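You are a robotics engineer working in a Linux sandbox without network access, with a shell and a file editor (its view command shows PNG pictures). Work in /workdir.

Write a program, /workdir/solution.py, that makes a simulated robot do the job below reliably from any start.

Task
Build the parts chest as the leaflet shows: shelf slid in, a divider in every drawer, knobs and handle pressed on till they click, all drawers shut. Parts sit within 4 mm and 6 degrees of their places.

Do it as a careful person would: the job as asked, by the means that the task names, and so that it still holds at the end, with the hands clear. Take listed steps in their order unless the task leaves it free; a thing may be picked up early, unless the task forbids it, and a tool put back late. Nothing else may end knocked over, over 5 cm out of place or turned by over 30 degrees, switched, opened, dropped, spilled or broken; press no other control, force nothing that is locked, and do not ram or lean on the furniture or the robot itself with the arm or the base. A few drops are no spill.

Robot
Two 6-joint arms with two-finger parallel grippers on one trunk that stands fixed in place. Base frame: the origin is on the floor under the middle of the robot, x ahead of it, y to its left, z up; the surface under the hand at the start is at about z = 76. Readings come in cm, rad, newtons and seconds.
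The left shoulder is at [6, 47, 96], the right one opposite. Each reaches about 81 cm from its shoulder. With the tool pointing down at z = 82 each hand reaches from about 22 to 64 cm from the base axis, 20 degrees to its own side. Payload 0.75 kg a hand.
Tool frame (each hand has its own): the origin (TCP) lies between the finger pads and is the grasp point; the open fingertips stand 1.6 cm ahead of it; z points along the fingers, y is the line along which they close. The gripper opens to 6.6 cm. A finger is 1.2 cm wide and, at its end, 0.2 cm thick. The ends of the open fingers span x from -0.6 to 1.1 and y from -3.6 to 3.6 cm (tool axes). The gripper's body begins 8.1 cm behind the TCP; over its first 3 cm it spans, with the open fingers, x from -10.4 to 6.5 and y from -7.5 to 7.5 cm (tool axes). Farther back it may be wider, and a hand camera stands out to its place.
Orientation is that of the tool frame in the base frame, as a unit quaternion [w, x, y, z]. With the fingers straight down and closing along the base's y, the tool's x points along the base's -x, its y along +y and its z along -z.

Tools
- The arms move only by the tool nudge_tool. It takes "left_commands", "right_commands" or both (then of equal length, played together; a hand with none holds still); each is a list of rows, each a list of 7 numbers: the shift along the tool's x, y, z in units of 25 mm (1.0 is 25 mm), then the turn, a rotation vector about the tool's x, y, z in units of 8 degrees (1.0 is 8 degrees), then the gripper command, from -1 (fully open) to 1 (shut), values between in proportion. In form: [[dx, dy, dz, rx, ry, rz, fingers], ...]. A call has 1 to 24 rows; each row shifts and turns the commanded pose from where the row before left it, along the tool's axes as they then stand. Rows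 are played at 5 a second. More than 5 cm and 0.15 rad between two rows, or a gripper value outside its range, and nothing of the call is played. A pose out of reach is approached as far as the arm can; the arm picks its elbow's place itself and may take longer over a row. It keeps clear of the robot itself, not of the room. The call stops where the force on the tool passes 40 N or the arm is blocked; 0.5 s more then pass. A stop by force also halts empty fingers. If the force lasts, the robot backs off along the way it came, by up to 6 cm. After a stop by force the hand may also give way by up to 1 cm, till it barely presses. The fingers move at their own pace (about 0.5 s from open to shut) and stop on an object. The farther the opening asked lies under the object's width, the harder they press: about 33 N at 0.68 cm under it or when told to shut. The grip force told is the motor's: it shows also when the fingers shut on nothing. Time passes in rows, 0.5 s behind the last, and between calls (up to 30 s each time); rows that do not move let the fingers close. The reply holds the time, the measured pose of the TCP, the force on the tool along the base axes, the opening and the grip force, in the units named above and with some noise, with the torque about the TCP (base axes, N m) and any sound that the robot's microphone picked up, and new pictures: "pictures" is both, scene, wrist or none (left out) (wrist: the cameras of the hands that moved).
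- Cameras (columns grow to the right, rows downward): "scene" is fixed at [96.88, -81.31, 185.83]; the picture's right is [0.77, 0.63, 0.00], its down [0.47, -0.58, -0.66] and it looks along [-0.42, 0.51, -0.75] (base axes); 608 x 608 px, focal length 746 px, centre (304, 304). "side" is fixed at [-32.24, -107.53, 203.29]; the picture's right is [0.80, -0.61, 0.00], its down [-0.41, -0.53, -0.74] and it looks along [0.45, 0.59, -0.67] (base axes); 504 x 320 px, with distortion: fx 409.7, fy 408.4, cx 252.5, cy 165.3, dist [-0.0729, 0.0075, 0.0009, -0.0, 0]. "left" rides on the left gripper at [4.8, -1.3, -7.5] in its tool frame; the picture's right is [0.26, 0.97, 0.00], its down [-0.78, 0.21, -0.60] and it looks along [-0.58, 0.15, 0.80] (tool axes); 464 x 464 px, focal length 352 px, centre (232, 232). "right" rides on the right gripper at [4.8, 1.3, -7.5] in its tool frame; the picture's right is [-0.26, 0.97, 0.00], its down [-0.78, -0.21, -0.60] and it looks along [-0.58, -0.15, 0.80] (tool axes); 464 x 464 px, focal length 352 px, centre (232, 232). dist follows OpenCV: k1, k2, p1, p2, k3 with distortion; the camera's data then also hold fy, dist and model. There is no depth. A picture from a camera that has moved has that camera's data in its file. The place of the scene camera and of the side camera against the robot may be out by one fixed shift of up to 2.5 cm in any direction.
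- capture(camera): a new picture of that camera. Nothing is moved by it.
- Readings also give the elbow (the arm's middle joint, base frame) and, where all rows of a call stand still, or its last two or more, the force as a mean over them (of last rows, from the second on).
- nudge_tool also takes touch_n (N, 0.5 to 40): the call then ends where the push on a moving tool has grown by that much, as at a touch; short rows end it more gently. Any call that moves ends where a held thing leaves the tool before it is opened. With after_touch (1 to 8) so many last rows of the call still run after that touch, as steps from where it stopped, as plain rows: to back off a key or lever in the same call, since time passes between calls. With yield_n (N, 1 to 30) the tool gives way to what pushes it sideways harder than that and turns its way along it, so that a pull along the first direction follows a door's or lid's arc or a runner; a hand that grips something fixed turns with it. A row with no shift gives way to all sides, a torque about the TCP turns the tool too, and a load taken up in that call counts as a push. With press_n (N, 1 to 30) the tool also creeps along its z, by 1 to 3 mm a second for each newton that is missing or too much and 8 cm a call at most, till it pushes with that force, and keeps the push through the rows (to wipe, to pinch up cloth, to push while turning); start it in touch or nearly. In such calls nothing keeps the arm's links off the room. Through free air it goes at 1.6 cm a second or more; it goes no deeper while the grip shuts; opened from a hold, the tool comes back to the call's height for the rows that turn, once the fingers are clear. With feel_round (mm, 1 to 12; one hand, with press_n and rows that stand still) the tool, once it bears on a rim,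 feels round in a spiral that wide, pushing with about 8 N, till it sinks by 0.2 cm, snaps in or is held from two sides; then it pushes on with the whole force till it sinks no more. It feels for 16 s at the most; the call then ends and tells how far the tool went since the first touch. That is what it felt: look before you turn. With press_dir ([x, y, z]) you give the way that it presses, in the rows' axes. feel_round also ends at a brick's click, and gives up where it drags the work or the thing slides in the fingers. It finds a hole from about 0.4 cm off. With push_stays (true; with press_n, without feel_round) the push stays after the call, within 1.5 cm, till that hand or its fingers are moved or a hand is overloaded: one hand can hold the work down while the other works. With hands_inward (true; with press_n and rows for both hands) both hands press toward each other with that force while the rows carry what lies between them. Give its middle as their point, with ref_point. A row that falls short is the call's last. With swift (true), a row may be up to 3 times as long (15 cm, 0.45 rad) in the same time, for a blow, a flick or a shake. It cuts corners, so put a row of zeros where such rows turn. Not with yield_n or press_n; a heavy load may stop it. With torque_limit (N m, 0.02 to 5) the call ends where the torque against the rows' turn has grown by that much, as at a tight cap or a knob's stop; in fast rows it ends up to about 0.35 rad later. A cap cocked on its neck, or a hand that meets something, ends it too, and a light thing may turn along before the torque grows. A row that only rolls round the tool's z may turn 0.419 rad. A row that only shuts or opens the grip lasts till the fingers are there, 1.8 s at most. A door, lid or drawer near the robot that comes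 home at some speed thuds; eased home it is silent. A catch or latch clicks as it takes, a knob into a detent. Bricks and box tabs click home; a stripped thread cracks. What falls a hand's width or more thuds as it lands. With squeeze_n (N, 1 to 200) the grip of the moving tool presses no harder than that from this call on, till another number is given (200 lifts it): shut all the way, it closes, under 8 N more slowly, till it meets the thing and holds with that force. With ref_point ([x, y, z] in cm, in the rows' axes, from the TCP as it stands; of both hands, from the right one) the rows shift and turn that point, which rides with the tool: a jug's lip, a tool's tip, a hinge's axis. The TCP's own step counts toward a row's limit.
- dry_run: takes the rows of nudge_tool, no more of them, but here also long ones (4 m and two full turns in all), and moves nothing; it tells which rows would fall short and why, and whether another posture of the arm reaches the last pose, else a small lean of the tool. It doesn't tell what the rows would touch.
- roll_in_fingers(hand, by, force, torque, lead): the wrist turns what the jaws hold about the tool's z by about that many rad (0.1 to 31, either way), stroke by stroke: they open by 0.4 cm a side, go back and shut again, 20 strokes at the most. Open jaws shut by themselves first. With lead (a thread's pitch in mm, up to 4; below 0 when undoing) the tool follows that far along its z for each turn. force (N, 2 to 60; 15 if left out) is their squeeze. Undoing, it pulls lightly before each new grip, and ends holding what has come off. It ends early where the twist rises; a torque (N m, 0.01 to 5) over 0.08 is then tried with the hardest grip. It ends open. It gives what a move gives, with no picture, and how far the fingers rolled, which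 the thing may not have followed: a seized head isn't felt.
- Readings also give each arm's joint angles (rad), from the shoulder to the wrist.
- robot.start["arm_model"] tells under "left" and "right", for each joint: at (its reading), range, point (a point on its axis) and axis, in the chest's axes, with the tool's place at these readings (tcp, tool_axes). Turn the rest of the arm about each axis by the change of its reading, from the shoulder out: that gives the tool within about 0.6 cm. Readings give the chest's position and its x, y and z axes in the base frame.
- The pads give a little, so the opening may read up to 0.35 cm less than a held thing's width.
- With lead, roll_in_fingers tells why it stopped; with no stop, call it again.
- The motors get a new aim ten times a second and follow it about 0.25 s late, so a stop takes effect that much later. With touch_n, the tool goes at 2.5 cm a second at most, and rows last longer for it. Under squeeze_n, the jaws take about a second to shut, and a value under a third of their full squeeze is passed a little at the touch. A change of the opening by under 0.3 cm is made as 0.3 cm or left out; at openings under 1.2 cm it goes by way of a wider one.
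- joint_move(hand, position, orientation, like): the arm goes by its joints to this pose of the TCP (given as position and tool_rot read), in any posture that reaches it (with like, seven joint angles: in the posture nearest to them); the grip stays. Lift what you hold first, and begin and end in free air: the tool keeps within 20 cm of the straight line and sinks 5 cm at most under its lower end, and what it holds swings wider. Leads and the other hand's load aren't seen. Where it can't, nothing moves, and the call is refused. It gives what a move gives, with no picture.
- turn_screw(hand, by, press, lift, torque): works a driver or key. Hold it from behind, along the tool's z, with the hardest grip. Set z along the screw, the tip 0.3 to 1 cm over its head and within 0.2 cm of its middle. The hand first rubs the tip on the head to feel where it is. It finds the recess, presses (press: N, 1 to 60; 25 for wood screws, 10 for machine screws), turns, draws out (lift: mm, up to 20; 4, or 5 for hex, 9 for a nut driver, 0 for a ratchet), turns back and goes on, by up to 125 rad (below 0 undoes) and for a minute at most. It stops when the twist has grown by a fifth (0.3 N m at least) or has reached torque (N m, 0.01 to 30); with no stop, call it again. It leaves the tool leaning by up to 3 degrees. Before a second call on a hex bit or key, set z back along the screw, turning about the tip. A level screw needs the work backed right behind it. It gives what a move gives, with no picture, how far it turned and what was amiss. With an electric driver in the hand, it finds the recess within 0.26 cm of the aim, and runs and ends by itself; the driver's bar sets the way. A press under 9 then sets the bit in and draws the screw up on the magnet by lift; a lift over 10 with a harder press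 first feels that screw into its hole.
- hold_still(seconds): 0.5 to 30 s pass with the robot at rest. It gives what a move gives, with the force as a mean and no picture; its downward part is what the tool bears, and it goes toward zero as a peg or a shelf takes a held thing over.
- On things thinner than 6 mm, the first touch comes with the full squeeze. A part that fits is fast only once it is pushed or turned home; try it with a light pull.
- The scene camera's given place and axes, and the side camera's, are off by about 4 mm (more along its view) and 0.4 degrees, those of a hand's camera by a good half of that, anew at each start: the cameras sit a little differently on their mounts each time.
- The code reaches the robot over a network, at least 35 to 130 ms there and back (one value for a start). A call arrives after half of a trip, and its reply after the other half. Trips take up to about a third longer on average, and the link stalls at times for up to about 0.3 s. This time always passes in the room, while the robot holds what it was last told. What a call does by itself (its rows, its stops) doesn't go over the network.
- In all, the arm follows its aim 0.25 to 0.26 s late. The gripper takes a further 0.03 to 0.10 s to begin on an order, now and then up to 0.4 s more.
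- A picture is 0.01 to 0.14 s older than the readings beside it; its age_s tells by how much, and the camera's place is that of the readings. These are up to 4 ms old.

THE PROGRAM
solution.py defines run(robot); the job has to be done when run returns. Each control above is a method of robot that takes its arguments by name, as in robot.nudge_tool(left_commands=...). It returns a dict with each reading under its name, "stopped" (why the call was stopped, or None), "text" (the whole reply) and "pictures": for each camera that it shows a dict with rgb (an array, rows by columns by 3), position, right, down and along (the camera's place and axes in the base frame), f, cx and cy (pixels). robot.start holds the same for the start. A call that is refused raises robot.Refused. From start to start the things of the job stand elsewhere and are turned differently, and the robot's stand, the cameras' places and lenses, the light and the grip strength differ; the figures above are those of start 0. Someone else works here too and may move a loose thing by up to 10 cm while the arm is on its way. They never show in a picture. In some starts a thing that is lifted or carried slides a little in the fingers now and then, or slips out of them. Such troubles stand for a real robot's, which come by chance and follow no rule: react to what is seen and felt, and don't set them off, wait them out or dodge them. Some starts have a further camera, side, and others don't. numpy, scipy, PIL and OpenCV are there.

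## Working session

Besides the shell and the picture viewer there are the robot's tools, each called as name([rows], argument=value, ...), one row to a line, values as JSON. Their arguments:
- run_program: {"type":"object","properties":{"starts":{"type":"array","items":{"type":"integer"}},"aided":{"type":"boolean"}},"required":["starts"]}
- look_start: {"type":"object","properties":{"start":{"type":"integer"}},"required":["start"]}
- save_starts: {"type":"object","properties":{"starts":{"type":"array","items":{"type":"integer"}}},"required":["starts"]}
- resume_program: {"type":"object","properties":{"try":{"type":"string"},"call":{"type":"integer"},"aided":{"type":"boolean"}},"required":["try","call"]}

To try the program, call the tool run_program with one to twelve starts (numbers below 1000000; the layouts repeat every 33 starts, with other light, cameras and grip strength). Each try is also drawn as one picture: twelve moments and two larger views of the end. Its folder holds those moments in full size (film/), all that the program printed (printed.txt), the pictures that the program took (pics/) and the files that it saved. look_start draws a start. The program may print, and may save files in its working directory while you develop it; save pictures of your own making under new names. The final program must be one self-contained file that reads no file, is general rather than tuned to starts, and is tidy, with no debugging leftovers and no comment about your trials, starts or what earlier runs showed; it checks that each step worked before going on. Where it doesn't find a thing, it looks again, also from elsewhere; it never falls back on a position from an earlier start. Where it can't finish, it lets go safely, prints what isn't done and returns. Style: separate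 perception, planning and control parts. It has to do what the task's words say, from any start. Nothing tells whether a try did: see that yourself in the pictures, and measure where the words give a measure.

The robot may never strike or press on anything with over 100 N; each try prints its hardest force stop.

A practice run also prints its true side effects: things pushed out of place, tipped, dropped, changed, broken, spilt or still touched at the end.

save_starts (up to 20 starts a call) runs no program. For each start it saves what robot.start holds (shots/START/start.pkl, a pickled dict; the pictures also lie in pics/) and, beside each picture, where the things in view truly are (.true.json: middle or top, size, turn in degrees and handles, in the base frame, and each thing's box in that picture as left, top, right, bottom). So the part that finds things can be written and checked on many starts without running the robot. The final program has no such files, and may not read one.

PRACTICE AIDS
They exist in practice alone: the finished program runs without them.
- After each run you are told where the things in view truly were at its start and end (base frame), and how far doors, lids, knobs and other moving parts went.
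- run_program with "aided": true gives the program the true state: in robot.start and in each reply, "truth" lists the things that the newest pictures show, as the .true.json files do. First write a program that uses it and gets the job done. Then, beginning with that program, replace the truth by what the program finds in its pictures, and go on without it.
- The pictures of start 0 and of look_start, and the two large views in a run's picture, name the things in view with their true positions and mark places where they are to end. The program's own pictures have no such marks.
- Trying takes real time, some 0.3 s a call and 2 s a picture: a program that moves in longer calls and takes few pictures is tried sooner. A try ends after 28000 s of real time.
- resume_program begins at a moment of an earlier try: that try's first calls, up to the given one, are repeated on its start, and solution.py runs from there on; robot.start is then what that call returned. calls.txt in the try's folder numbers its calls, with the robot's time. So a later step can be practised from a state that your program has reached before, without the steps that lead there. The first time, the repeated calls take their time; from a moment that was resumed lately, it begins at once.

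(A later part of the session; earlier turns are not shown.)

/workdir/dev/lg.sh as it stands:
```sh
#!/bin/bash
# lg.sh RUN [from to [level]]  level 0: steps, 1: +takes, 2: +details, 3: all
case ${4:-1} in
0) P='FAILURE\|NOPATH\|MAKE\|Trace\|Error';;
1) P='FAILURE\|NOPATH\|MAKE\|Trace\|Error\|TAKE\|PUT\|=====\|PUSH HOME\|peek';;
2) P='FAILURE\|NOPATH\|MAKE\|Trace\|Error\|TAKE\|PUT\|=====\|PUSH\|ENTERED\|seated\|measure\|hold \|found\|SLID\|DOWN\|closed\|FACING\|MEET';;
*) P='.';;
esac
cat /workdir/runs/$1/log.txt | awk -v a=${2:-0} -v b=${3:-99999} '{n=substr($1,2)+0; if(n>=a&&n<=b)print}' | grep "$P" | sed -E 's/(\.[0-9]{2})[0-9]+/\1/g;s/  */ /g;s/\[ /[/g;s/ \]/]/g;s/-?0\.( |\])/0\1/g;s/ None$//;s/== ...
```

run_program(starts=[4,27,1,10,15,11], aided=true)

```text
start 4: the program ran to its end; ended at 2322 s after 1335 calls; force stops 0; side effects: none; picture: runs/022_start4/film.png
truly, at the start (base frame, cm): chest case middle [58.0, 8.3, 81.3], turned -93.0 degrees; ribbed shelf middle [68.7, -25.1, 77.9], turned 91.0 degrees; small steel drawer middle [45.0, 43.2, 77.8], turned -83.0 degrees; drawer divider middle [52.2, -16.2, 78.4], turned -97.0 degrees; small steel drawer middle [41.6, 32.0, 77.8], turned -90.0 degrees; drawer divider middle [51.8, -19.4, 78.4], turned -97.0 degrees; small steel drawer middle [42.5, 22.5, 77.8], turned -68.0 degrees; drawer divider middle [51.4, -22.6, 78.4], turned -97.0 degrees; small steel drawer middle [65.5, 43.7, 77.8], turned -66.0 degrees; drawer divider middle [51.0, -25.7, 78.4], turned -97.0 degrees; small steel drawer middle [57.3, 32.4, 77.8], turned -80.0 degrees; drawer divider middle [50.6, -28.9, 78.4], turned -97.0 degrees; small steel drawer middle [55.7, 23.7, 77.8], turned -80.0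 degrees; drawer divider middle [50.2, -32.1, 78.4], turned -97.0 degrees; red knob middle [44.5, -7.9, 76.8], turned -130.0 degrees; red knob middle [39.3, -7.3, 76.9], turned 95.0 degrees
truly, at the end (base frame, cm): chest case middle [58.2, 6.3, 81.3], turned -59.0 degrees; ribbed shelf middle [57.9, 6.3, 82.2], turned 120.0 degrees; small steel drawer middle [61.1, 1.5, 79.2], turned -59.0 degrees; drawer divider middle [40.2, 30.8, 77.8], turned -92.0 degrees; small steel drawer middle [48.7, 29.5, 77.8], turned -30.0 degrees; drawer divider middle [61.3, 1.7, 79.2], turned 31.0 degrees; small steel drawer middle [39.9, 19.0, 77.8], turned 180.0 degrees; drawer divider middle [46.4, 59.5, 77.8], turned 119.0 degrees; small steel drawer middle [40.2, 31.1, 77.8], turned 179.0 degrees; drawer divider middle [48.9, 29.8, 77.8], turned 60.0 degrees; small steel drawer middle [46.5, 59.3, 77.8], turned 29.0 degrees; drawer divider middle [58.2, 31.4, 77.8], turned -91.0 degrees; small steel drawer middle [58.2, 31.2, 77.8], turned -1.0 degrees; drawer divider middle [40.0, 18.7, 77.8], turned 90.0 degrees; red knob middle [48.8, 55.3, 77.8], turned 29.0 degrees; red knob middle [57.1, -0.9, 79.2], turned -59.0 degrees
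1335 calls 7 failures; left 8

start 27: the program ran to its end; ended at 2972 s after 1657 calls; force stops 0; side effects: none; picture: runs/022_start27/film.png
truly, at the start (base frame, cm): chest case middle [52.7, -6.8, 81.3], turned -94.0 degrees; ribbed shelf middle [68.4, -29.1, 77.9], turned -97.0 degrees; small steel drawer middle [46.8, 34.8, 77.8], turned -89.0 degrees; drawer divider middle [52.5, -20.6, 78.4], turned -96.0 degrees; small steel drawer middle [47.8, 26.2, 77.8], turned -81.0 degrees; drawer divider middle [52.2, -23.8, 78.4], turned -96.0 degrees; small steel drawer middle [41.5, 17.1, 77.8], turned -79.0 degrees; drawer divider middle [51.9, -26.9, 78.4], turned -96.0 degrees; small steel drawer middle [64.3, 37.8, 77.8], turned -55.0 degrees; drawer divider middle [51.5, -30.1, 78.4], turned -96.0 degrees; small steel drawer middle [59.8, 26.5, 77.8], turned -91.0 degrees; drawer divider middle [51.2, -33.3, 78.4], turned -96.0 degrees; small steel drawer middle [59.0, 14.8, 77.8], turned -67.0 degrees; drawer divider middle [50.9, -36.5, 78.4], turned -96.0 degrees; red knob middle [37.6, -33.5, 76.8], turned 148.0 degrees; red knob middle [41.7, -43.5, 76.9], turned -123.0 degrees
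truly, at the end (base frame, cm): chest case middle [54.0, -5.7, 81.3], turned -109.0 degrees; ribbed shelf middle [54.0, -5.7, 82.2], turned -110.0 degrees; small steel drawer middle [42.1, 37.4, 77.8], turned 180.0 degrees; drawer divider middle [57.9, 31.1, 77.8], turned -120.0 degrees; small steel drawer middle [40.3, 49.5, 77.8], turned 180.0 degrees; drawer divider middle [46.3, 60.2, 77.8], turned 121.0 degrees; small steel drawer middle [52.2, -11.1, 79.2], turned -109.0 degrees; drawer divider middle [43.7, 17.2, 77.8], turned 28.0 degrees; small steel drawer middle [58.0, 31.4, 77.8], turned 150.0 degrees; drawer divider middle [42.2, 37.1, 77.8], turned 90.0 degrees; small steel drawer middle [43.9, 17.4, 77.8], turned 119.0 degrees; drawer divider middle [40.3, 49.2, 77.8], turned 90.0 degrees; small steel drawer middle [46.4, 60.0, 77.8], turned 31.0 degrees; drawer divider middle [52.4, -11.2, 79.2], turned 161.0 degrees; red knob middle [42.1, 42.0, 77.8], turned 0.0 degrees; red knob middle [47.9, -9.6, 79.2], turned 71.0 degrees
1657 calls 9 failures; left 8

start 1: the program ran to its end; ended at 2395 s after 1379 calls; force stops 0; side effects: none; picture: runs/022_start1/film.png
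truly, at the start (base frame, cm): chest case middle [57.2, -12.3, 81.3], turned -99.0 degrees; ribbed shelf middle [62.7, -42.6, 78.3], turned -92.0 degrees; small steel drawer middle [42.6, 19.8, 77.8], turned -96.0 degrees; drawer divider middle [53.0, -38.3, 78.4], turned -89.0 degrees; small steel drawer middle [43.7, 12.0, 77.8], turned -89.0 degrees; drawer divider middle [53.0, -41.5, 78.4], turned -89.0 degrees; small steel drawer middle [47.4, 3.2, 77.8], turned -74.0 degrees; drawer divider middle [53.1, -44.7, 78.4], turned -89.0 degrees; small steel drawer middle [56.8, 21.9, 77.8], turned -82.0 degrees; drawer divider middle [53.1, -47.9, 78.4], turned -89.0 degrees; small steel drawer middle [58.5, 12.2, 77.8], turned -88.0 degrees; drawer divider middle [53.2, -51.1, 78.4], turned -89.0 degrees; small steel drawer middle [59.2, 4.1, 77.8], turned -96.0 degrees; drawer divider middle [53.2, -54.3, 78.4], turned -89.0 degrees; red knob middle [48.4, -30.9, 76.8], turned -85.0 degrees; red knob middle [48.4, -21.3, 76.8], turned 179.0 degrees
truly, at the end (base frame, cm): chest case middle [59.3, -1.7, 81.3], turned -110.0 degrees; ribbed shelf middle [59.2, -1.5, 82.2], turned -111.0 degrees; small steel drawer middle [42.9, 16.6, 78.6], turned 153.0 degrees; drawer divider middle [49.2, 54.7, 77.8], turned 91.0 degrees; small steel drawer middle [41.2, 30.4, 77.8], turned 0.0 degrees; drawer divider middle [57.7, -7.0, 79.2], turned -20.0 degrees; small steel drawer middle [53.3, 28.7, 77.8], turned 4.0 degrees; drawer divider middle [49.1, 40.9, 77.8], turned 90.0 degrees; small steel drawer middle [49.1, 40.6, 77.8], turned 1.0 degrees; drawer divider middle [53.3, 29.0, 77.8], turned 94.0 degrees; small steel drawer middle [57.4, -6.9, 79.2], turned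 -110.0 degrees; drawer divider middle [42.6, 16.5, 78.5], turned -163.0 degrees; small steel drawer middle [49.2, 54.4, 77.8], turned 1.0 degrees; drawer divider middle [41.2, 30.7, 77.8], turned -90.0 degrees; red knob middle [53.6, 24.1, 77.8], turned 4.0 degrees; red knob middle [41.2, 25.8, 77.8], turned 0.0 degrees
1379 calls 8 failures; left 8

start 10: the program ran to its end; ended at 3234 s after 1811 calls; force stops 0; side effects: chest pegs was pushed out of place; picture: runs/022_start10/film.png
truly, at the start (base frame, cm): chest case middle [54.4, -2.6, 81.3], turned 105.0 degrees; ribbed shelf middle [64.4, -34.2, 78.1], turned 110.0 degrees; small steel drawer middle [44.5, 42.4, 77.8], turned -101.0 degrees; drawer divider middle [52.0, -17.0, 78.4], turned -90.0 degrees; small steel drawer middle [45.8, 30.8, 77.8], turned -81.0 degrees; drawer divider middle [52.0, -20.2, 78.4], turned -90.0 degrees; small steel drawer middle [46.8, 23.1, 77.8], turned -94.0 degrees; drawer divider middle [52.0, -23.4, 78.4], turned -90.0 degrees; small steel drawer middle [63.5, 43.2, 77.8], turned -111.0 degrees; drawer divider middle [52.0, -26.6, 78.4], turned -90.0 degrees; small steel drawer middle [58.0, 34.0, 77.8], turned -79.0 degrees; drawer divider middle [52.0, -29.8, 78.4], turned -90.0 degrees; small steel drawer middle [59.7, 21.9, 77.8], turned -109.0 degrees; drawer divider middle [52.0, -33.0, 78.4], turned -90.0 degrees; red knob middle [37.3, -31.5, 76.8], turned -146.0 degrees; red knob middle [44.6, 13.5, 76.9], turned -20.0 degrees
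truly, at the end (base frame, cm): chest case middle [53.3, -11.5, 81.3], turned -131.0 degrees; ribbed shelf middle [53.2, -11.4, 82.2], turned 48.0 degrees; small steel drawer middle [44.4, 37.7, 77.8], turned -30.0 degrees; drawer divider middle [52.2, 53.8, 77.8], turned 89.0 degrees; small steel drawer middle [43.3, 25.9, 77.8], turned 142.0 degrees; drawer divider middle [51.9, 23.2, 77.8], turned -122.0 degrees; small steel drawer middle [44.3, 53.9, 77.8], turned 0.0 degrees; drawer divider middle [43.1, 25.6, 77.8], turned -128.0 degrees; small steel drawer middle [52.2, 53.5, 77.8], turned -1.0 degrees; drawer divider middle [44.4, 37.9, 77.8], turned 60.0 degrees; small steel drawer middle [49.6, -15.8, 79.2], turned -131.0 degrees; drawer divider middle [49.8, -16.0, 79.2], turned -41.0 degrees; small steel drawer middle [52.1, 23.5, 77.8], turned 148.0 degrees; drawer divider middle [44.3, 54.2, 77.8], turned 90.0 degrees; red knob middle [46.1, 29.5, 77.8], turned 142.0 degrees; red knob middle [54.5, 27.4, 77.8], turned 148.0 degrees
1811 calls 12 failures; left 8

start 15: the program ran to its end; ended at 2353 s after 1340 calls; force stops 0; side effects: none; picture: runs/022_start15/film.png
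truly, at the start (base frame, cm): chest case middle [57.7, -2.6, 81.3], turned -80.0 degrees; ribbed shelf middle [71.7, -29.3, 77.9], turned 31.0 degrees; small steel drawer middle [45.4, 33.5, 77.8], turned -70.0 degrees; drawer divider middle [53.0, -28.4, 78.4], turned -97.0 degrees; small steel drawer middle [42.6, 23.9, 77.8], turned -82.0 degrees; drawer divider middle [52.6, -31.6, 78.4], turned -97.0 degrees; small steel drawer middle [42.1, 15.5, 77.8], turned -76.0 degrees; drawer divider middle [52.2, -34.8, 78.4], turned -97.0 degrees; small steel drawer middle [56.4, 34.2, 77.8], turned -80.0 degrees; drawer divider middle [51.8, -38.0, 78.4], turned -97.0 degrees; small steel drawer middle [58.3, 24.4, 77.8], turned -103.0 degrees; drawer divider middle [51.4, -41.1, 78.4], turned -97.0 degrees; small steel drawer middle [59.9, 11.9, 77.8], turned -74.0 degrees; drawer divider middle [51.0, -44.3, 78.4], turned -97.0 degrees; red knob middle [57.7, -17.7, 76.8], turned -132.0 degrees; red knob middle [45.0, -16.4, 76.8], turned -115.0 degrees
truly, at the end (base frame, cm): chest case middle [52.5, 57.7, 81.3], turned -98.0 degrees; ribbed shelf middle [52.4, 57.7, 82.2], turned 82.0 degrees; small steel drawer middle [42.0, 27.7, 77.8], turned 119.0 degrees; drawer divider middle [51.9, 25.2, 77.8], turned -121.0 degrees; small steel drawer middle [41.9, 17.6, 77.8], turned 118.0 degrees; drawer divider middle [60.5, 17.2, 77.8], turned -60.0 degrees; small steel drawer middle [51.7, 52.2, 79.2], turned -98.0 degrees; drawer divider middle [41.7, 27.5, 77.8], turned -151.0 degrees; small steel drawer middle [60.3, 17.5, 77.8], turned -150.0 degrees; drawer divider middle [54.1, 40.1, 77.8], turned 91.0 degrees; small steel drawer middle [54.2, 39.8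, 77.8], turned 0.0 degrees; drawer divider middle [41.7, 17.5, 77.8], turned -152.0 degrees; small steel drawer middle [52.0, 25.4, 77.8], turned 149.0 degrees; drawer divider middle [52.0, 52.2, 79.2], turned -8.0 degrees; red knob middle [54.4, 29.4, 77.8], turned 149.0 degrees; red knob middle [58.0, 21.5, 77.8], turned -150.0 degrees
1340 calls 9 failures; left 8

start 11: the program ran to its end; ended at 3254 s after 1493 calls; force stops 0; side effects: none; picture: runs/022_start11/film.png
truly, at the start (base frame, cm): chest case middle [59.9, -9.0, 81.3], turned -87.0 degrees; ribbed shelf middle [66.8, -37.7, 78.3], turned -71.0 degrees; small steel drawer middle [47.4, 35.4, 77.8], turned -87.0 degrees; drawer divider middle [52.6, -29.1, 78.4], turned -87.0 degrees; small steel drawer middle [43.8, 23.4, 77.8], turned -73.0 degrees; drawer divider middle [52.8, -32.3, 78.4], turned -87.0 degrees; small steel drawer middle [45.9, 11.5, 77.8], turned -62.0 degrees; drawer divider middle [53.0, -35.5, 78.4], turned -87.0 degrees; small steel drawer middle [69.3, 30.3, 77.8], turned -118.0 degrees; drawer divider middle [53.2, -38.7, 78.4], turned -87.0 degrees; small steel drawer middle [57.7, 26.5, 77.8], turned -91.0 degrees; drawer divider middle [53.3, -41.9, 78.4], turned -87.0 degrees; small steel drawer middle [58.2, 11.9, 77.8], turned -60.0 degrees; drawer divider middle [53.5, -45.1, 78.4], turned -87.0 degrees; red knob middle [47.6, -2.7, 76.8], turned 94.0 degrees; red knob middle [40.9, 3.9, 76.8], turned -134.0 degrees
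truly, at the end (base frame, cm): chest case middle [60.1, -9.0, 81.3], turned -86.0 degrees; ribbed shelf middle [60.1, -9.0, 82.2], turned -86.0 degrees; small steel drawer middle [44.2, 29.8, 77.8], turned 149.0 degrees; drawer divider middle [40.4, 58.1, 77.8], turned 90.0 degrees; small steel drawer middle [44.1, 17.7, 77.8], turned 118.0 degrees; drawer divider middle [56.4, 30.2, 77.8], turned 90.0 degrees; small steel drawer middle [49.2, 57.8, 78.6], turned 48.0 degrees; drawer divider middle [44.0, 29.6, 77.8], turned -122.0 degrees; small steel drawer middle [56.4, 30.0, 77.8], turned 0.0 degrees; drawer divider middle [44.3, 41.7, 77.8], turned -60.0 degrees; small steel drawer middle [44.1, 41.9, 77.8], turned -150.0 degrees; drawer divider middle [43.8, 17.7, 77.8], turned -152.0 degrees; small steel drawer middle [40.3, 57.8, 77.8], turned 0.0 degrees; drawer divider middle [48.6, 58.6, 78.5], turned -163.0 degrees; red knob middle [48.1, 19.9, 77.8], turned -62.0 degrees; red knob middle [40.3, 53.2, 77.8], turned 180.0 degrees
1493 calls 15 failures; left 9
```

```bash
cd /workdir/dev; cat /workdir/v/simall.out | cut -c1-120; for s in 4 27 1 10 15 11; do echo "== $s"; W=190 ./lg.sh 022_start$s 0 9999 0; done
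```

```text
0 cas2 she1 dra24 div6 kno7 han2 32s 622 ok room0  
1 she1 dra25 div6 kno9 cas1 han1 26s 631 ok room1  
2 she1 dra24 div6 kno10 cas3 han2 32s 662 ok room1  
3 cas3 she1 dra25 div6 kno10 han1 36s 660 ok room0  
4 cas2 she1 dra24 div6 kno9 han2 32s 635 ok room0  
5 she1 dra25 div6 kno10 cas1 han1 31s 653 ok room0  
6 cas3 she1 dra24 div6 kno8 han1 29s 628 ok room0  
7 she1 dra24 div6 kno10 cas1 han1 26s 628 ok room0  
8 cas3 she1 kno11 dra24 div6 han1 36s 656 ok room1  
9  37s 26 left 21 room7 {nowatch} {NB drawer fit_shelf>shift>shift>plan_room: 7}
10 cas3 she1 dra23 div6 kno9 han2 33s 635 ok room0  
11 she1 dra24 div6 kno10 cas1 han1 27s 627 ok room0  
12 she1 han2 dra24 div6 kno9 cas1 31s 624 ok room1  
13 dra27 cas2 she1 kno8 div6 han2 39s 656 ok room2  
14 she1 dra27 div6 kno7 han3 cas1 30s 652 ok room1  
15 she1 dra24 div6 kno10 cas1 han2 28s 638 ok room0  
16 cas2 she2 kno9 dra24 div6 han2 40s 649 ok room1  
17 cas4 she1 dra24 div6 kno8 han2 33s 652 ok room1  {no knob is found fit_knob>loose: 1}
18 cas6 she1 han2 dra39 div6 kno10 71s 867 ok room8  
19 cas2 she1 han2 dra25 div6 kno8 95s 629 ok room1  {no clear path for the right hand fit_divider>store_drawers>shift>ca
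20 cas3 she1 dra25 div6 kno9 han1 31s 652 ok room2  
21 cas4 she1 dra29 div6 kno11 han1 38s 730 ok room2  {no way to take the drawer fit_knob>best_way: 1}
22 cas4 she1 dra24 div6 kno7 han2 29s 643 ok room1  
23 cas3 she1 dra24 div6 kno8 han1 29s 632 ok room0  
24 cas3 she1 div6 dra23 kno8 han1 29s 618 ok room1  
25 cas3 she1 han2 dra27 div6 kno7 39s 666 ok room1  
26 cas2 she1 div6 dra23 kno10 han2 28s 637 ok room0  
27 she1 dra25 div6 kno8 cas1 han1 29s 615 ok room0 {nowatch} 
28 she1 han2 dra24 div6 kno8 cas1 29s 615 ok room1  
29 cas3 she1 dra24 div6 kno11 han1 34s 664 ok room1  
30 cas4 she1 dra24 div6 kno9 han2 34s 651 ok room1  
31 cas3 she1 kno10 dra24 div6 han2 39s 658 ok room1  
32 cas3 she1 han2 dra37 div6 kno8 56s 789 ok room6  
== 4
89 MAKE ROOM for drawer handle
964 FAILURE the drawer does not go home push_home cpu60 w875
1023 FAILURE the drawer does not go home push_home cpu63 w920
1087 FAILURE the drawer does not go home push_home cpu65 w968
1153 FAILURE the drawer does not go home push_home cpu67 w1015
1214 FAILURE the drawer does not go home push_home cpu69 w1058
1271 FAILURE the drawer does not go home push_home cpu71 w1101
1332 FAILURE the drawer does not go home push_home cpu74 w1143
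== 27
125 MAKE ROOM for drawer drawer
217 MAKE ROOM for drawer drawer
297 MAKE ROOM for drawer drawer
382 MAKE ROOM for drawer handle
566 FAILURE the drawer is not where it was fit_knob>take>close_on>measure cpu49 w532
760 FAILURE the drawer is not where it was fit_knob>take>close_on>measure cpu58 w741
1269 FAILURE the drawer does not go home push_home cpu79 w1126
1339 FAILURE the drawer does not go home push_home cpu81 w1170
1401 FAILURE the drawer does not go home push_home cpu83 w1216
1462 FAILURE the drawer does not go home push_home cpu85 w1266
1523 FAILURE the drawer does not go home push_home cpu88 w1319
1587 FAILURE the drawer does not go home push_home cpu90 w1376
1654 FAILURE the drawer does not go home push_home cpu92 w1425
== 1
58 MAKE ROOM for drawer drawer
77 FAILURE the drawer is not where it was fit_divider>shift>carry>take>close_on>measure cpu15 w112
103 MAKE ROOM for drawer drawer
1002 FAILURE the drawer does not go home push_home cpu57 w892
1066 FAILURE the drawer does not go home push_home cpu59 w939
1127 FAILURE the drawer does not go home push_home cpu62 w985
1190 FAILURE the drawer does not go home push_home cpu64 w1029
1248 FAILURE the drawer does not go home push_home cpu66 w1072
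1314 FAILURE the drawer does not go home push_home cpu68 w1117
1376 FAILURE the drawer does not go home push_home cpu71 w1158
== 10
725 FAILURE the knob does not go in fit_knob>attempts cpu47 w660
950 FAILURE the drawer is not seen where it was fit_knob>attempts>sight cpu57 w853
1113 FAILURE the drawer is not where it was fit_knob>take>close_on>measure cpu65 w1002
1179 FAILURE the drawer is not where it was fit_knob>take>close_on>measure cpu68 w1058
1230 FAILURE the drawer is not where it was fit_knob>take>close_on>measure cpu72 w1104
1461 FAILURE the drawer does not go home push_home cpu81 w1269
1516 FAILURE the drawer does not go home push_home cpu83 w1320
1573 FAILURE the drawer does not go home push_home cpu85 w1374
1631 FAILURE the drawer does not go home push_home cpu87 w1419
1688 FAILURE the drawer does not go home push_home cpu89 w1472
1748 FAILURE the drawer does not go home push_home cpu91 w1527
1808 FAILURE the drawer does not go home push_home cpu93 w1584
== 15
632 FAILURE the knob is not where it was fit_knob>fetch>shift>carry>take>close_on>measure cpu41 w575
1002 FAILURE the drawer does not go in fit_drawer>slide_in>enter>attempts cpu57 w881
1119 FAILURE the drawer does not go home push_home cpu63 w973
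1177 FAILURE the drawer does not go home push_home cpu65 w1017
1239 FAILURE the drawer does not go home push_home cpu67 w1060
1266 FAILURE no way to push the drawer home push_home cpu69 w1089
1290 FAILURE no way to push the drawer home push_home cpu70 w1115
1314 FAILURE no way to push the drawer home push_home cpu71 w1140
1338 FAILURE no way to push the drawer home push_home cpu73 w1164
== 11
460 FAILURE the drawer has moved fit_knob>take>close_on cpu31 w427
511 FAILURE the drawer is not where it was fit_knob>take>close_on>measure cpu34 w493
560 FAILURE the drawer is not where it was fit_knob>take>close_on>measure cpu38 w556
609 FAILURE the drawer has moved fit_knob>take>close_on cpu41 w614
657 FAILURE the drawer is not where it was fit_knob>take>close_on>measure cpu45 w678
711 FAILURE the fingers missed the drawer fit_knob>take>close_on cpu49 w746
833 FAILURE the drawer is not where it was fit_knob>take>close_on>measure cpu58 w864
887 FAILURE the drawer is not where it was fit_knob>take>close_on>measure cpu63 w923
1316 FAILURE no drawer is found fit_knob>loose cpu82 w1250
1346 FAILURE no drawer is found fit_knob>loose cpu85 w1291
1375 FAILURE no drawer is found fit_knob>loose cpu88 w1336
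1404 FAILURE no drawer is found fit_knob>loose cpu91 w1380
1433 FAILURE no drawer is found fit_knob>loose cpu94 w1419
1462 FAILURE no drawer is found fit_knob>loose cpu97 w1459
1491 FAILURE no drawer is found fit_knob>loose cpu99 w1504
```

```bash
cd /workdir/dev; W=170 ./lg.sh 022_start4 880 1000 3
```

```text
880 hold drawer [0.1 0.03 -0.05 0.15 -0.35 -0.11] 0.86 81 1
884 measure drawer [39.5 31.85 76.05 -90.27 0.35] [0.17 -0.06 0.05 -0.21 -0.27 -0.11] 0.9 97
884 = fitting a drawer cpu57 w828
884 TAKE case left [0 4. 10.07] 270 20 0.0 [55.92 6.29 75.9 16.11 0.27]
886 measure case [55.66 6.07 75.94 15.83 0.38] [-0.3 -0.14 0.05 0.1 0.18 -0.27] 0.87 57
890 measure case [55.63 6.03 75.97 15.74 0.44] [-0.04 -0.04 0.07 0.07 0.23 -0.09] 0.78 56
893 at grip [0.07 0.09 -0.1 0.07 0.04 0.05]
894 closed 1.36
895 hold case [-0.15 0.48 -0.17 2.63 0.96 0.6] 0.87 45 1
895 PUT case [51.55 6. 76. 0 0]
896 hold case [0.06 0.15 -0.08 0.86 -0.21 0.21] 0.88 42 1
900 measure case [51.49 5.95 76.02 -0.07 0.28] [0.02 0.09 0.02 -0.08 0.27 0.2] 0.9 55
900 = pushing a shelf home cpu58 w838
900 PUSH HOME shelf left 0 36 0.0 0.0
901 measure case [51.85 6.02 76.05 0.12 0.21] [0.36 0.07 0.05 -0.21 0.01 0.19] 0.95 73
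901 seated shelf [0.03 0.01 0.04 0 0 0.07] 0.88 58 [0.05 0 0.02]
901 = fitting a drawer cpu58 w840
901 TAKE drawer left [-2.6 0 1.4] 0 25 0.0 [43.66 46.18 76. 90.32 0]
902 measure drawer [43.71 46.32 75.94 90.06 0.02] [0.14 -0.05 -0.06 0.02 0 -0.26] 0.86 141
904 measure drawer [43.74 46.27 75.94 89.96 0.11] [-0.05 -0.03 -0.06 -0.02 0.1 -0.1] 0.87 137
906 at grip [0.07 0.07 0.03 0.07 -0.07 0.36]
907 closed 5.09
908 hold drawer [-0.09 -0.01 -0.06 0.44 1.09 0.5] 0.81 126 1
910 sighting drawer left [0.1 0.02 0.03 -0.01 -1.05 -0.13] 0.8 126
910 sighting case left [0.14 0.04 0.08 -0.2 -0.02 0.14] 0.94 84
910 trust [1. 1.] 1.5
910 SIGHT drawer lead [-9.67 0.31 0.16] rot [0.63 -1.61 0.04] ERR [-0.41 -0.03 0.04]
916 steer [-0.03 0.11 -0.06]
917 sighting drawer left [-0.04 -0.03 0.02 -0.13 0.1 -0.25] 0.87 126
917 sighting case left [-0.01 0 0.05 0.02 -0.1 -0.03] 0.95 84
917 trust [1. 1.] 0.5
917 SIGHT drawer lead [-9.55 0.05 0.2] rot [0 0.25 0.04] ERR [-0.33 -0.08 0.02]
921 steer [0.05 -0.04 0.01]
923 sighting drawer left [-0.05 -0.02 0 -0.11 0.28 -0.12] 0.84 126
923 sighting case left [0.06 -0.04 -0.05 -0.05 -0.02 0.42] 0.9 79
923 trust [1. 1.] 0.4
923 SIGHT drawer lead [-8.12 -0.02 0.28] rot [0 0.25 -0.57] ERR [-0.41 -0.03 0.09]
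923 ENTERED 0.59 of 0.9 [-0.02 0.01]
926 sighting drawer left [-0.05 0.01 -0.12 0.17 1.55 0.4] 0.78 103
926 sighting case left [-0.08 -0.07 -0.02 -0.25 0.03 0.57] 0.74 65
926 trust [1. 0.97] 1.6
926 SIGHT drawer lead [-2.74 -0.07 -0.05] rot [0.22 1.19 -0.34] ERR [-0.2 -0.03 -0.06]
926 SLID [-2.74 -0.07 -0.05] -2.85
928 = pushing a drawer home cpu59 w857
928 PUSH HOME drawer left 0 36 0.0 1.39
929 measure case [52.02 6.07 76.12 1.22 0.31] [0.08 0.1 0.04 0.1 -0.15 0.03] 0.92 142
929 seated drawer [-2.93 0.02 0.31 0 0 -1.03] 0.88 91 [-2.5 -0.02 0.1]
935 pushed [0.57 -0.21 -0.28 0.31 0.68 0.32]
936 PUSH HOME drawer left 0 36 0.0 1.38
937 measure case [52.03 6.06 76.07 1.59 0.26] [0.01 -0.01 -0.01 0.12 -0.09 0.37] 0.96 149
937 seated drawer [-0.3 -0.02 0.19 0 0 0.65] 0.82 71 [-0.1 -0.12 0.1]
942 pushed [0.52 -0.52 -0.39 0.44 0.19 0.27]
943 PUSH HOME drawer left 0 36 0.0 1.42
944 measure case [52.05 6.07 76.1 1.69 0.23] [0.02 0 0.02 0.2 -0.13 0.1] 0.96 147
944 seated drawer [-0.38 -0.13 0.24 0 0 -0.01] 0.84 71 [0 -0.12 0.1]
948 pushed [0.53 -0.39 -0.25 0.2 0.42 0.11]
949 PUSH HOME drawer left 0 36 0.0 1.43
950 measure case [52.15 6.07 76.09 2.11 0.19] [0.11 0 0.01 0.19 -0.07 0.42] 0.97 147
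950 seated drawer [-0.21 -0.02 0.15 0 0 0.49] 0.77 70 [-0.1 -0.12 0.1]
956 pushed [0.63 -0.29 -0.24 0 0.19 0.58]
957 PUSH HOME drawer left 0 36 0.0 1.49
958 measure case [52.18 6.06 76.11 2.42 0.14] [0.03 -0.01 0.03 0.2 0.08 0.31] 0.97 143
958 seated drawer [-0.4 -0.13 0.21 0 0 -0.05] 0.83 71 [-0.1 -0.12 0.1]
963 pushed [0.51 -0.38 -0.3 0 0.36 0.46]
964 FAILURE the drawer does not go home push_home cpu60 w875
987 confirm leaflet [0.05 0 0.02 0.04 0 -0.09] 0.84 95
987 confirm case [-0.08 -0.1 0 0 0 -0.03] 0.92 369
987 confirm long strip [0.04 0.01 0 0 0 0.03] 0.96 241
987 confirm rack [-0.09 -0.49 0 0 0 -0.33] 0.87 281
987 confirm short strip [0.02 0.03 0 0 0 0.14] 0.99 149
987 confirm rest [0.4 0 0 0 0 0.44] 0.92 138
987 confirm drawer [0.09 0.14 0 0 0 0.27] 0.91 399
987 confirm drawer [0.21 -0.11 0 0 0 1.82] 0.94 409
987 confirm drawer [0.23 -0.08 0 0 0 -0.04] 0.93 403
987 confirm drawer [0.07 0.23 0 0 0 -0.06] 0.94 361
987 confirm drawer [0 -0.17 0 0 0 -0.36] 0.95 248
987 confirm handle [0 -0.25 -0.01 -0.08 0 0.01] 0.92 155
989 = pushing a drawer home cpu62 w904
989 PUSH HOME drawer right 0 36 0.0 1.46
990 measure case [52.2 5.97 76.03 2.32 0.13] [0.1 0.01 -0.05 0.3 -0.07 -0.07] 0.96 117
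990 seated drawer [-0.4 -0.02 0.19 0 0 0.13] 0.85 71 [0 -0.12 0.1]
993 pushed [0.58 0.42 -0.18 -0.34 0.1 -0.44]
994 PUSH HOME drawer right 0 36 0.0 1.48
995 measure case [52.27 5.96 76.02 2.61 0.23] [0.07 -0.01 -0.06 0.2 -0.12 0.29] 0.93 114
995 seated drawer [-0.38 -0.03 0.21 0 0 0.04] 0.9 71 [-0.1 -0.12 0.1]
```

```bash
cd /workdir/dev; cat kv.py; cat t_calls.py
```

```text
from lib import *
# kv.py run cols size half sel(tag@calls) : crops about the (last) placed thing
D,arms,V=load_run('/workdir/runs/'+sys.argv[1]); ims=[];lab=[]
for a in sys.argv[5:]:
    t,c=a.split('@'); name=None
    if '/' in c: c,name=c.split('/')
    C=list(eval('np.r_['+c+']'))
    for tag,k,pl in D['fits']:
        v=V[tag][k]
        if tag in t.split(',') and v.call in C and (name is None or any(n==name for n,_ in pl)):
            pl=[(SHAPES[n],f) for n,f in pl]; s,F=[p for p in pl if p[0].name==name][-1] if name else pl[0]
            ims.append(crop(v,apply(F,s.middle),float(sys.argv[4]),int(sys.argv[3]),pl,.7,[q for q in pl if q[0].opaque])); lab.append(f'{tag}{v.call}{v.arm.side[0]}')
cv2.imwrite('/workdir/v/a.png',mont(ims,int(sys.argv[2]),lab))
from lib import *
D=pickle.load(open(glob.glob('/workdir/runs/'+sys.argv[1]+'*')[0]+'/dump.pkl','rb'))
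for i in eval('np.r_['+sys.argv[2]+']'):
    if i>len(D['calls']): break
    n,kw,r=D['calls'][i-1]
    for s in SIDES:
        if s+'_commands' in kw: print(i,s[0],len(kw[s+'_commands']),r['clock'],r[s+'_position'],r[s+'_opening'],r[s+'_gripper_force'],r[s+'_wrist_force'],r['stopped'] or '',[l[:60] for l in r['text'].splitlines() if 'heard' in l] or '')
```

```bash
cd /workdir/dev; python3 kv.py 022_start4 3 380 6 home@929,937,944,950,990,995/drawer; cat src/25*
```

```text
# ---------------------------------------------------------------------------
# The parts' shapes. A part's x runs from its front to its back, its z upward.
# ---------------------------------------------------------------------------


class Shape:
    """Solid boxes, and the edges that show in pictures, cut into short pieces.

    An edge is (start, end, radius); one with a radius is the axis of a rod whose outline shows.
    A lump is a cloud of points on a round body whose outline shows.
    """

    def __init__(self, name, boxes, edges, piece=1.0, opaque=True, lumps=()):
        self.name, self.opaque, self.lumps = name, opaque, list(lumps)
        bounds = np.sort(np.array(boxes, float).reshape(-1, 3, 2), axis=2)
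        self.centres, self.halves = bounds.mean(2), np.diff(bounds, axis=2)[..., 0] / 2
        self.low, self.high = bounds[..., 0].min(0, initial=0), bounds[..., 1].max(0, initial=0)
        self.middle = (self.low + self.high) / 2
        pieces = []
        for start, end, radius in edges:
            start, end = np.array(start, float), np.array(end, float)
            count = max(1, round(np.linalg.norm(end - start) / piece))
            pieces += [np.r_[start + (end - start) * (index + 0.5) / count, (end - start) / count, side]
                       for index in range(count) for side in {radius, -radius}]
        pieces = np.reshape(pieces, (-1, 7))
        self.points, self.spans, self.radii = pieces[:, :3], pieces[:, 3:6], pieces[:, 6]

    def underside(self):
        """Points on the bottom and round the top of the box that holds the shape."""
        xs, ys = (np.linspace(low, high, int((high - low) / 1.6) + 2) for low, high in zip(self.low, self.high[:2]))
        return np.array([(x, y, self.low[2]) for x in xs for y in ys]
                        + [(x, y, self.high[2]) for x in xs[[0, -1]] for y in ys[[0, -1]]])

    def joined(self, other, offset, marked=True):
        """This shape with another set square into it, whose edges count only if it is marked."""
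        whole = copy.copy(self)
        if other.opaque:
            whole.centres = np.vstack([self.centres, other.centres + offset])
            whole.halves = np.vstack([self.halves, other.halves])
        if marked:
            whole.points = np.vstack([self.points, other.points + offset])
            whole.spans, whole.radii = np.vstack([self.spans, other.spans]), np.r_[self.radii, other.radii]
            whole.lumps = self.lumps + [lump + offset for lump in other.lumps]
        return whole


def strokes(*points, radius=0.0):
    return [(start, end, radius) for start, end in zip(points, points[1:])]


def loop(*points):
    return strokes(*points, points[0])


def level_loop(x0, x1, half_width, z):
    return loop((x0, -half_width, z), (x1, -half_width, z), (x1, half_width, z), (x0, half_width, z))


def circle(centre, radius, u, v, count=10):
    reach = radius * (1 + 3.3 / count ** 2)
    return loop(*[centre + reach * (math.cos(angle) * u + math.sin(angle) * v)
                  for angle in np.arange(count) * 2 * math.pi / count])


def lathed(*profile):
    return np.array([(x, radius * math.cos(angle), radius * math.sin(angle))
                     for x, radius in profile for angle in np.arange(0, 360, 15) * DEG])


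def both_sides(edges):
    flip = np.array([1, -1, 1])
    return edges + [(start * flip, end * flip, radius) for start, end, radius in edges]


def block_edges(half_depth, half_width, height):
    return (level_loop(-half_depth, half_depth, half_width, height)
            + level_loop(-half_depth, half_depth, half_width, 0)
            + both_sides([((x, half_width, 0), (x, half_width, height), 0.0)
                          for x in (-half_depth, half_depth)]))


def paired(x0, x1, y0, y1, z0, z1):
    return [(x0, x1, y0, y1, z0, z1), (x0, x1, -y0, -y1, z0, z1)]


def block(name, half_depth, half_width, height):
    return Shape(name, [(-half_depth, half_depth, -half_width, half_width, 0, height)],
                 block_edges(half_depth, half_width, height))


CASE_FRONT, CASE_FLOOR, CASE_LEDGE, CASE_TOP, SOCKET_TOP = -4.45, 1.35, 5.48, 9.85, 10.7
BAY_PITCH, SOCKET_Y = 5.58, 4.0
SHELF_PLATE, RIB_Y, RIB_TOP = 0.12, 2.79, 1.5
SILL_EDGES = ([edge for z in (1.23, CASE_FLOOR) for edge in strokes((-4.45, -8.35, z), (-4.45, 8.35, z))]
              + both_sides([((-4.33, y, CASE_FLOOR), (-4.33, y, 2.73), 0.0) for y in (2.73, 2.85)]))
CASE = Shape(
    "case",
    [(-4.45, 4.45, -8.5, 8.5, 0, CASE_FLOOR), (-4.45, 4.45, -8.5, 8.5, 9.72, CASE_TOP),
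     (4.3, 4.45, -8.5, 8.5, 0, CASE_TOP), *paired(-4.45, 4.45, 8.35, 8.5, 0, CASE_TOP),
     *paired(-0.55, 0.55, 3.45, 4.55, CASE_TOP, SOCKET_TOP)],
    block_edges(4.45, 8.5, CASE_TOP) + SILL_EDGES + strokes((-4.45, -8.35, 9.72), (-4.45, 8.35, 9.72))
    + both_sides(circle((0, SOCKET_Y, SOCKET_TOP), 0.7, X, Y, 8) + circle((0, SOCKET_Y, SOCKET_TOP), 0.35, X, Y, 6)
                 + strokes((0, SOCKET_Y, 10.0), (0, SOCKET_Y, 10.65), radius=0.7)),
    piece=1.4)

SHELF = Shape(
    "shelf",
    [(-4.2, 4.2, -8.2, 8.2, 0, SHELF_PLATE), *paired(-4.2, 4.2, 2.72, 2.84, 0, RIB_TOP)],
    both_sides(strokes((-4.2, 0, SHELF_PLATE), (-4.2, 7.95, SHELF_PLATE), (-3.6, 8.2, SHELF_PLATE),
                       (3.6, 8.2, SHELF_PLATE), (4.2, 7.95, SHELF_PLATE), (4.2, 0, SHELF_PLATE))
               + strokes((-4.2, 2.72, SHELF_PLATE), (-4.2, 2.72, RIB_TOP), (4.2, 2.72, RIB_TOP),
                         (4.2, 2.72, SHELF_PLATE))
               + strokes((-4.2, 0, 0), (-4.2, 7.95, 0)) + strokes((4.2, 0, 0), (4.2, 7.95, 0))
               + strokes((-4.2, 2.84, SHELF_PLATE), (-4.2, 2.84, RIB_TOP), (4.2, 2.84, RIB_TOP),
                         (4.2, 2.84, SHELF_PLATE))),
    piece=1.3)

DRAWER_END, DRAWER_SIDE, DRAWER_TOP, DRAWER_WALL = 4.16, 2.52, 3.6, 0.12
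GROOVE = np.array([0.3, 0.0, DRAWER_WALL])
HOLE = np.array([-DRAWER_END, 0.0, 1.8])
DRAWER = Shape(
    "drawer",
    [(-4.16, 4.16, -2.52, 2.52, 0, 0.12), (-4.16, -4.04, -2.6, 2.6, 0, 3.6), (4.04, 4.16, -2.52, 2.52, 0, 3.6),
     *paired(-4.16, 4.16, 2.4, 2.52, 0, 3.6)],
    block_edges(DRAWER_END, DRAWER_SIDE, DRAWER_TOP) + level_loop(-4.04, 4.04, 2.4, DRAWER_TOP)
    + circle(HOLE, 0.38, Y, Z, 8))

DIVIDER_TOP = 3.2
DIVIDER = Shape(
    "divider",
    [(-0.08, 0.08, -2.35, 2.35, 0, DIVIDER_TOP)],
    [edge for x in (-0.08, 0.08) for edge in loop((x, -2.35, 0), (x, 2.35, 0), (x, 2.35, 3.2), (x, -2.35, 3.2))],
    piece=0.8)

KNOB_RADIUS, KNOB_LENGTH, PIN_LENGTH = 0.8, 1.6, 0.8
KNOB = Shape(
    "knob", [(-KNOB_LENGTH, 0, -0.8, 0.8, -0.8, 0.8), (0, PIN_LENGTH, -0.3, 0.3, -0.3, 0.3)], [], opaque=False,
    lumps=[lathed((-1.6, 0.66), (-1.53, 0.76), (-1.4, 0.81), (-1.0, 0.82), (-0.55, 0.81), (0, 0.68)),
           lathed((0, 0.31), (0.3, 0.31), (0.6, 0.31), (0.8, 0.18))])

WIRE_RADIUS, COLLAR_RADIUS, BAR_Z, HANDLE_PIN = 0.46, 0.61, 2.55, 0.7
HANDLE = Shape(
    "handle",
    [(-0.46, 0.46, -4.3, 4.3, 2.1, 3.0), *paired(-0.5, 0.5, 3.5, 4.5, 0, 2.6),
     *paired(-0.28, 0.28, 3.72, 4.28, -HANDLE_PIN, 0)],
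    both_sides(strokes((0, 0, BAR_Z), (0, 2.8, BAR_Z), (0, 3.4, 2.39), (0, 3.84, 1.95), (0, 4, 1.35), (0, 4, 0.4),
                       radius=WIRE_RADIUS)
               + strokes((0, 4, 0.3), (0, 4, 0), radius=COLLAR_RADIUS)
               + strokes((0, 4, -0.05), (0, 4, -0.5), radius=0.28)),
    piece=0.7, opaque=False)
HANDLE_LYING, HANDLE_STANDING = pose((BAR_Z, 0, 0.62), rot_y(-93.5 * DEG)), pose(Z * HANDLE_PIN)

CASE_MARKS = Shape(
    "floor and ribs", [],
    SILL_EDGES + both_sides(strokes((-4.3, RIB_Y, 2.73), (3.0, RIB_Y, 2.73))
                            + strokes((-4.3, 8.35, CASE_FLOOR), (3.0, 8.35, CASE_FLOOR))), opaque=False)
DRAWER_MARKS = Shape(
    "hole and groove", [],
    circle(HOLE, 0.38, Y, Z, 10)
    + both_sides([((x, y, 0.6), (x, y, 3.2), 0.0) for x, y in ((0.44, 2.05), (0.72, 2.05), (0.72, 2.4))]),
    opaque=False)

RACK = block("rack", 3.2, 10.1, 1.6)
SLOTS = [pose((0, y, 0.8), rot_z(math.pi / 2)) for y in 3.2 * np.arange(-2.5, 3)]
LONG_STRIP = block("long strip", 2.0, 11.75, 1.2)
SHORT_STRIP = block("short strip", 2.0, 5.5, 1.2)
REST = Shape("rest", [*paired(-4.0, 4.0, 4.3, 5.8, 0, 1.6), (-1.2, 1.2, -4.3, 4.3, 0, 0.8)],
             both_sides(loop((-4, 4.3, 1.6), (4, 4.3, 1.6), (4, 5.8, 1.6), (-4, 5.8, 1.6))))
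LEAFLET_LEAN = 22 * DEG
LEAFLET = Shape("leaflet", [(0, 8, -21, 21, -1, 30.6)],
                loop((0, -21, 0.4), (0, 21, 0.4), (0, 21, 30.6), (0, -21, 30.6)), piece=2.5, opaque=False)


@functools.lru_cache
def hand_shape(opening):
    """A hand as it hides things from the other hand's camera."""
    depths = np.array([1.6, 0.6, -0.6, -2.0, -3.6, -7.7])
    low, high, inner, outer = (np.interp(-depths, -FINGER[:, 0], column) for column in FINGER.T[1:])
    fingers = [box for k in range(1, len(depths)) for box in paired(
        low[k] - 0.1, high[k] + 0.1, opening / 2 + inner[k - 1], opening / 2 + outer[k] + 0.1, depths[k], depths[k - 1])]
    return Shape("hand", fingers + [(-3.9, 2.3, -7.7, 7.7, -10.4, -7.6), (2, 6.7, -3, 3, -10, -7.2),
                                    (-12, -3, -3.2, 3.2, -14.3, -9.5), (-4.1, 3, -3.2, 3.2, -23, -10)], [])
```

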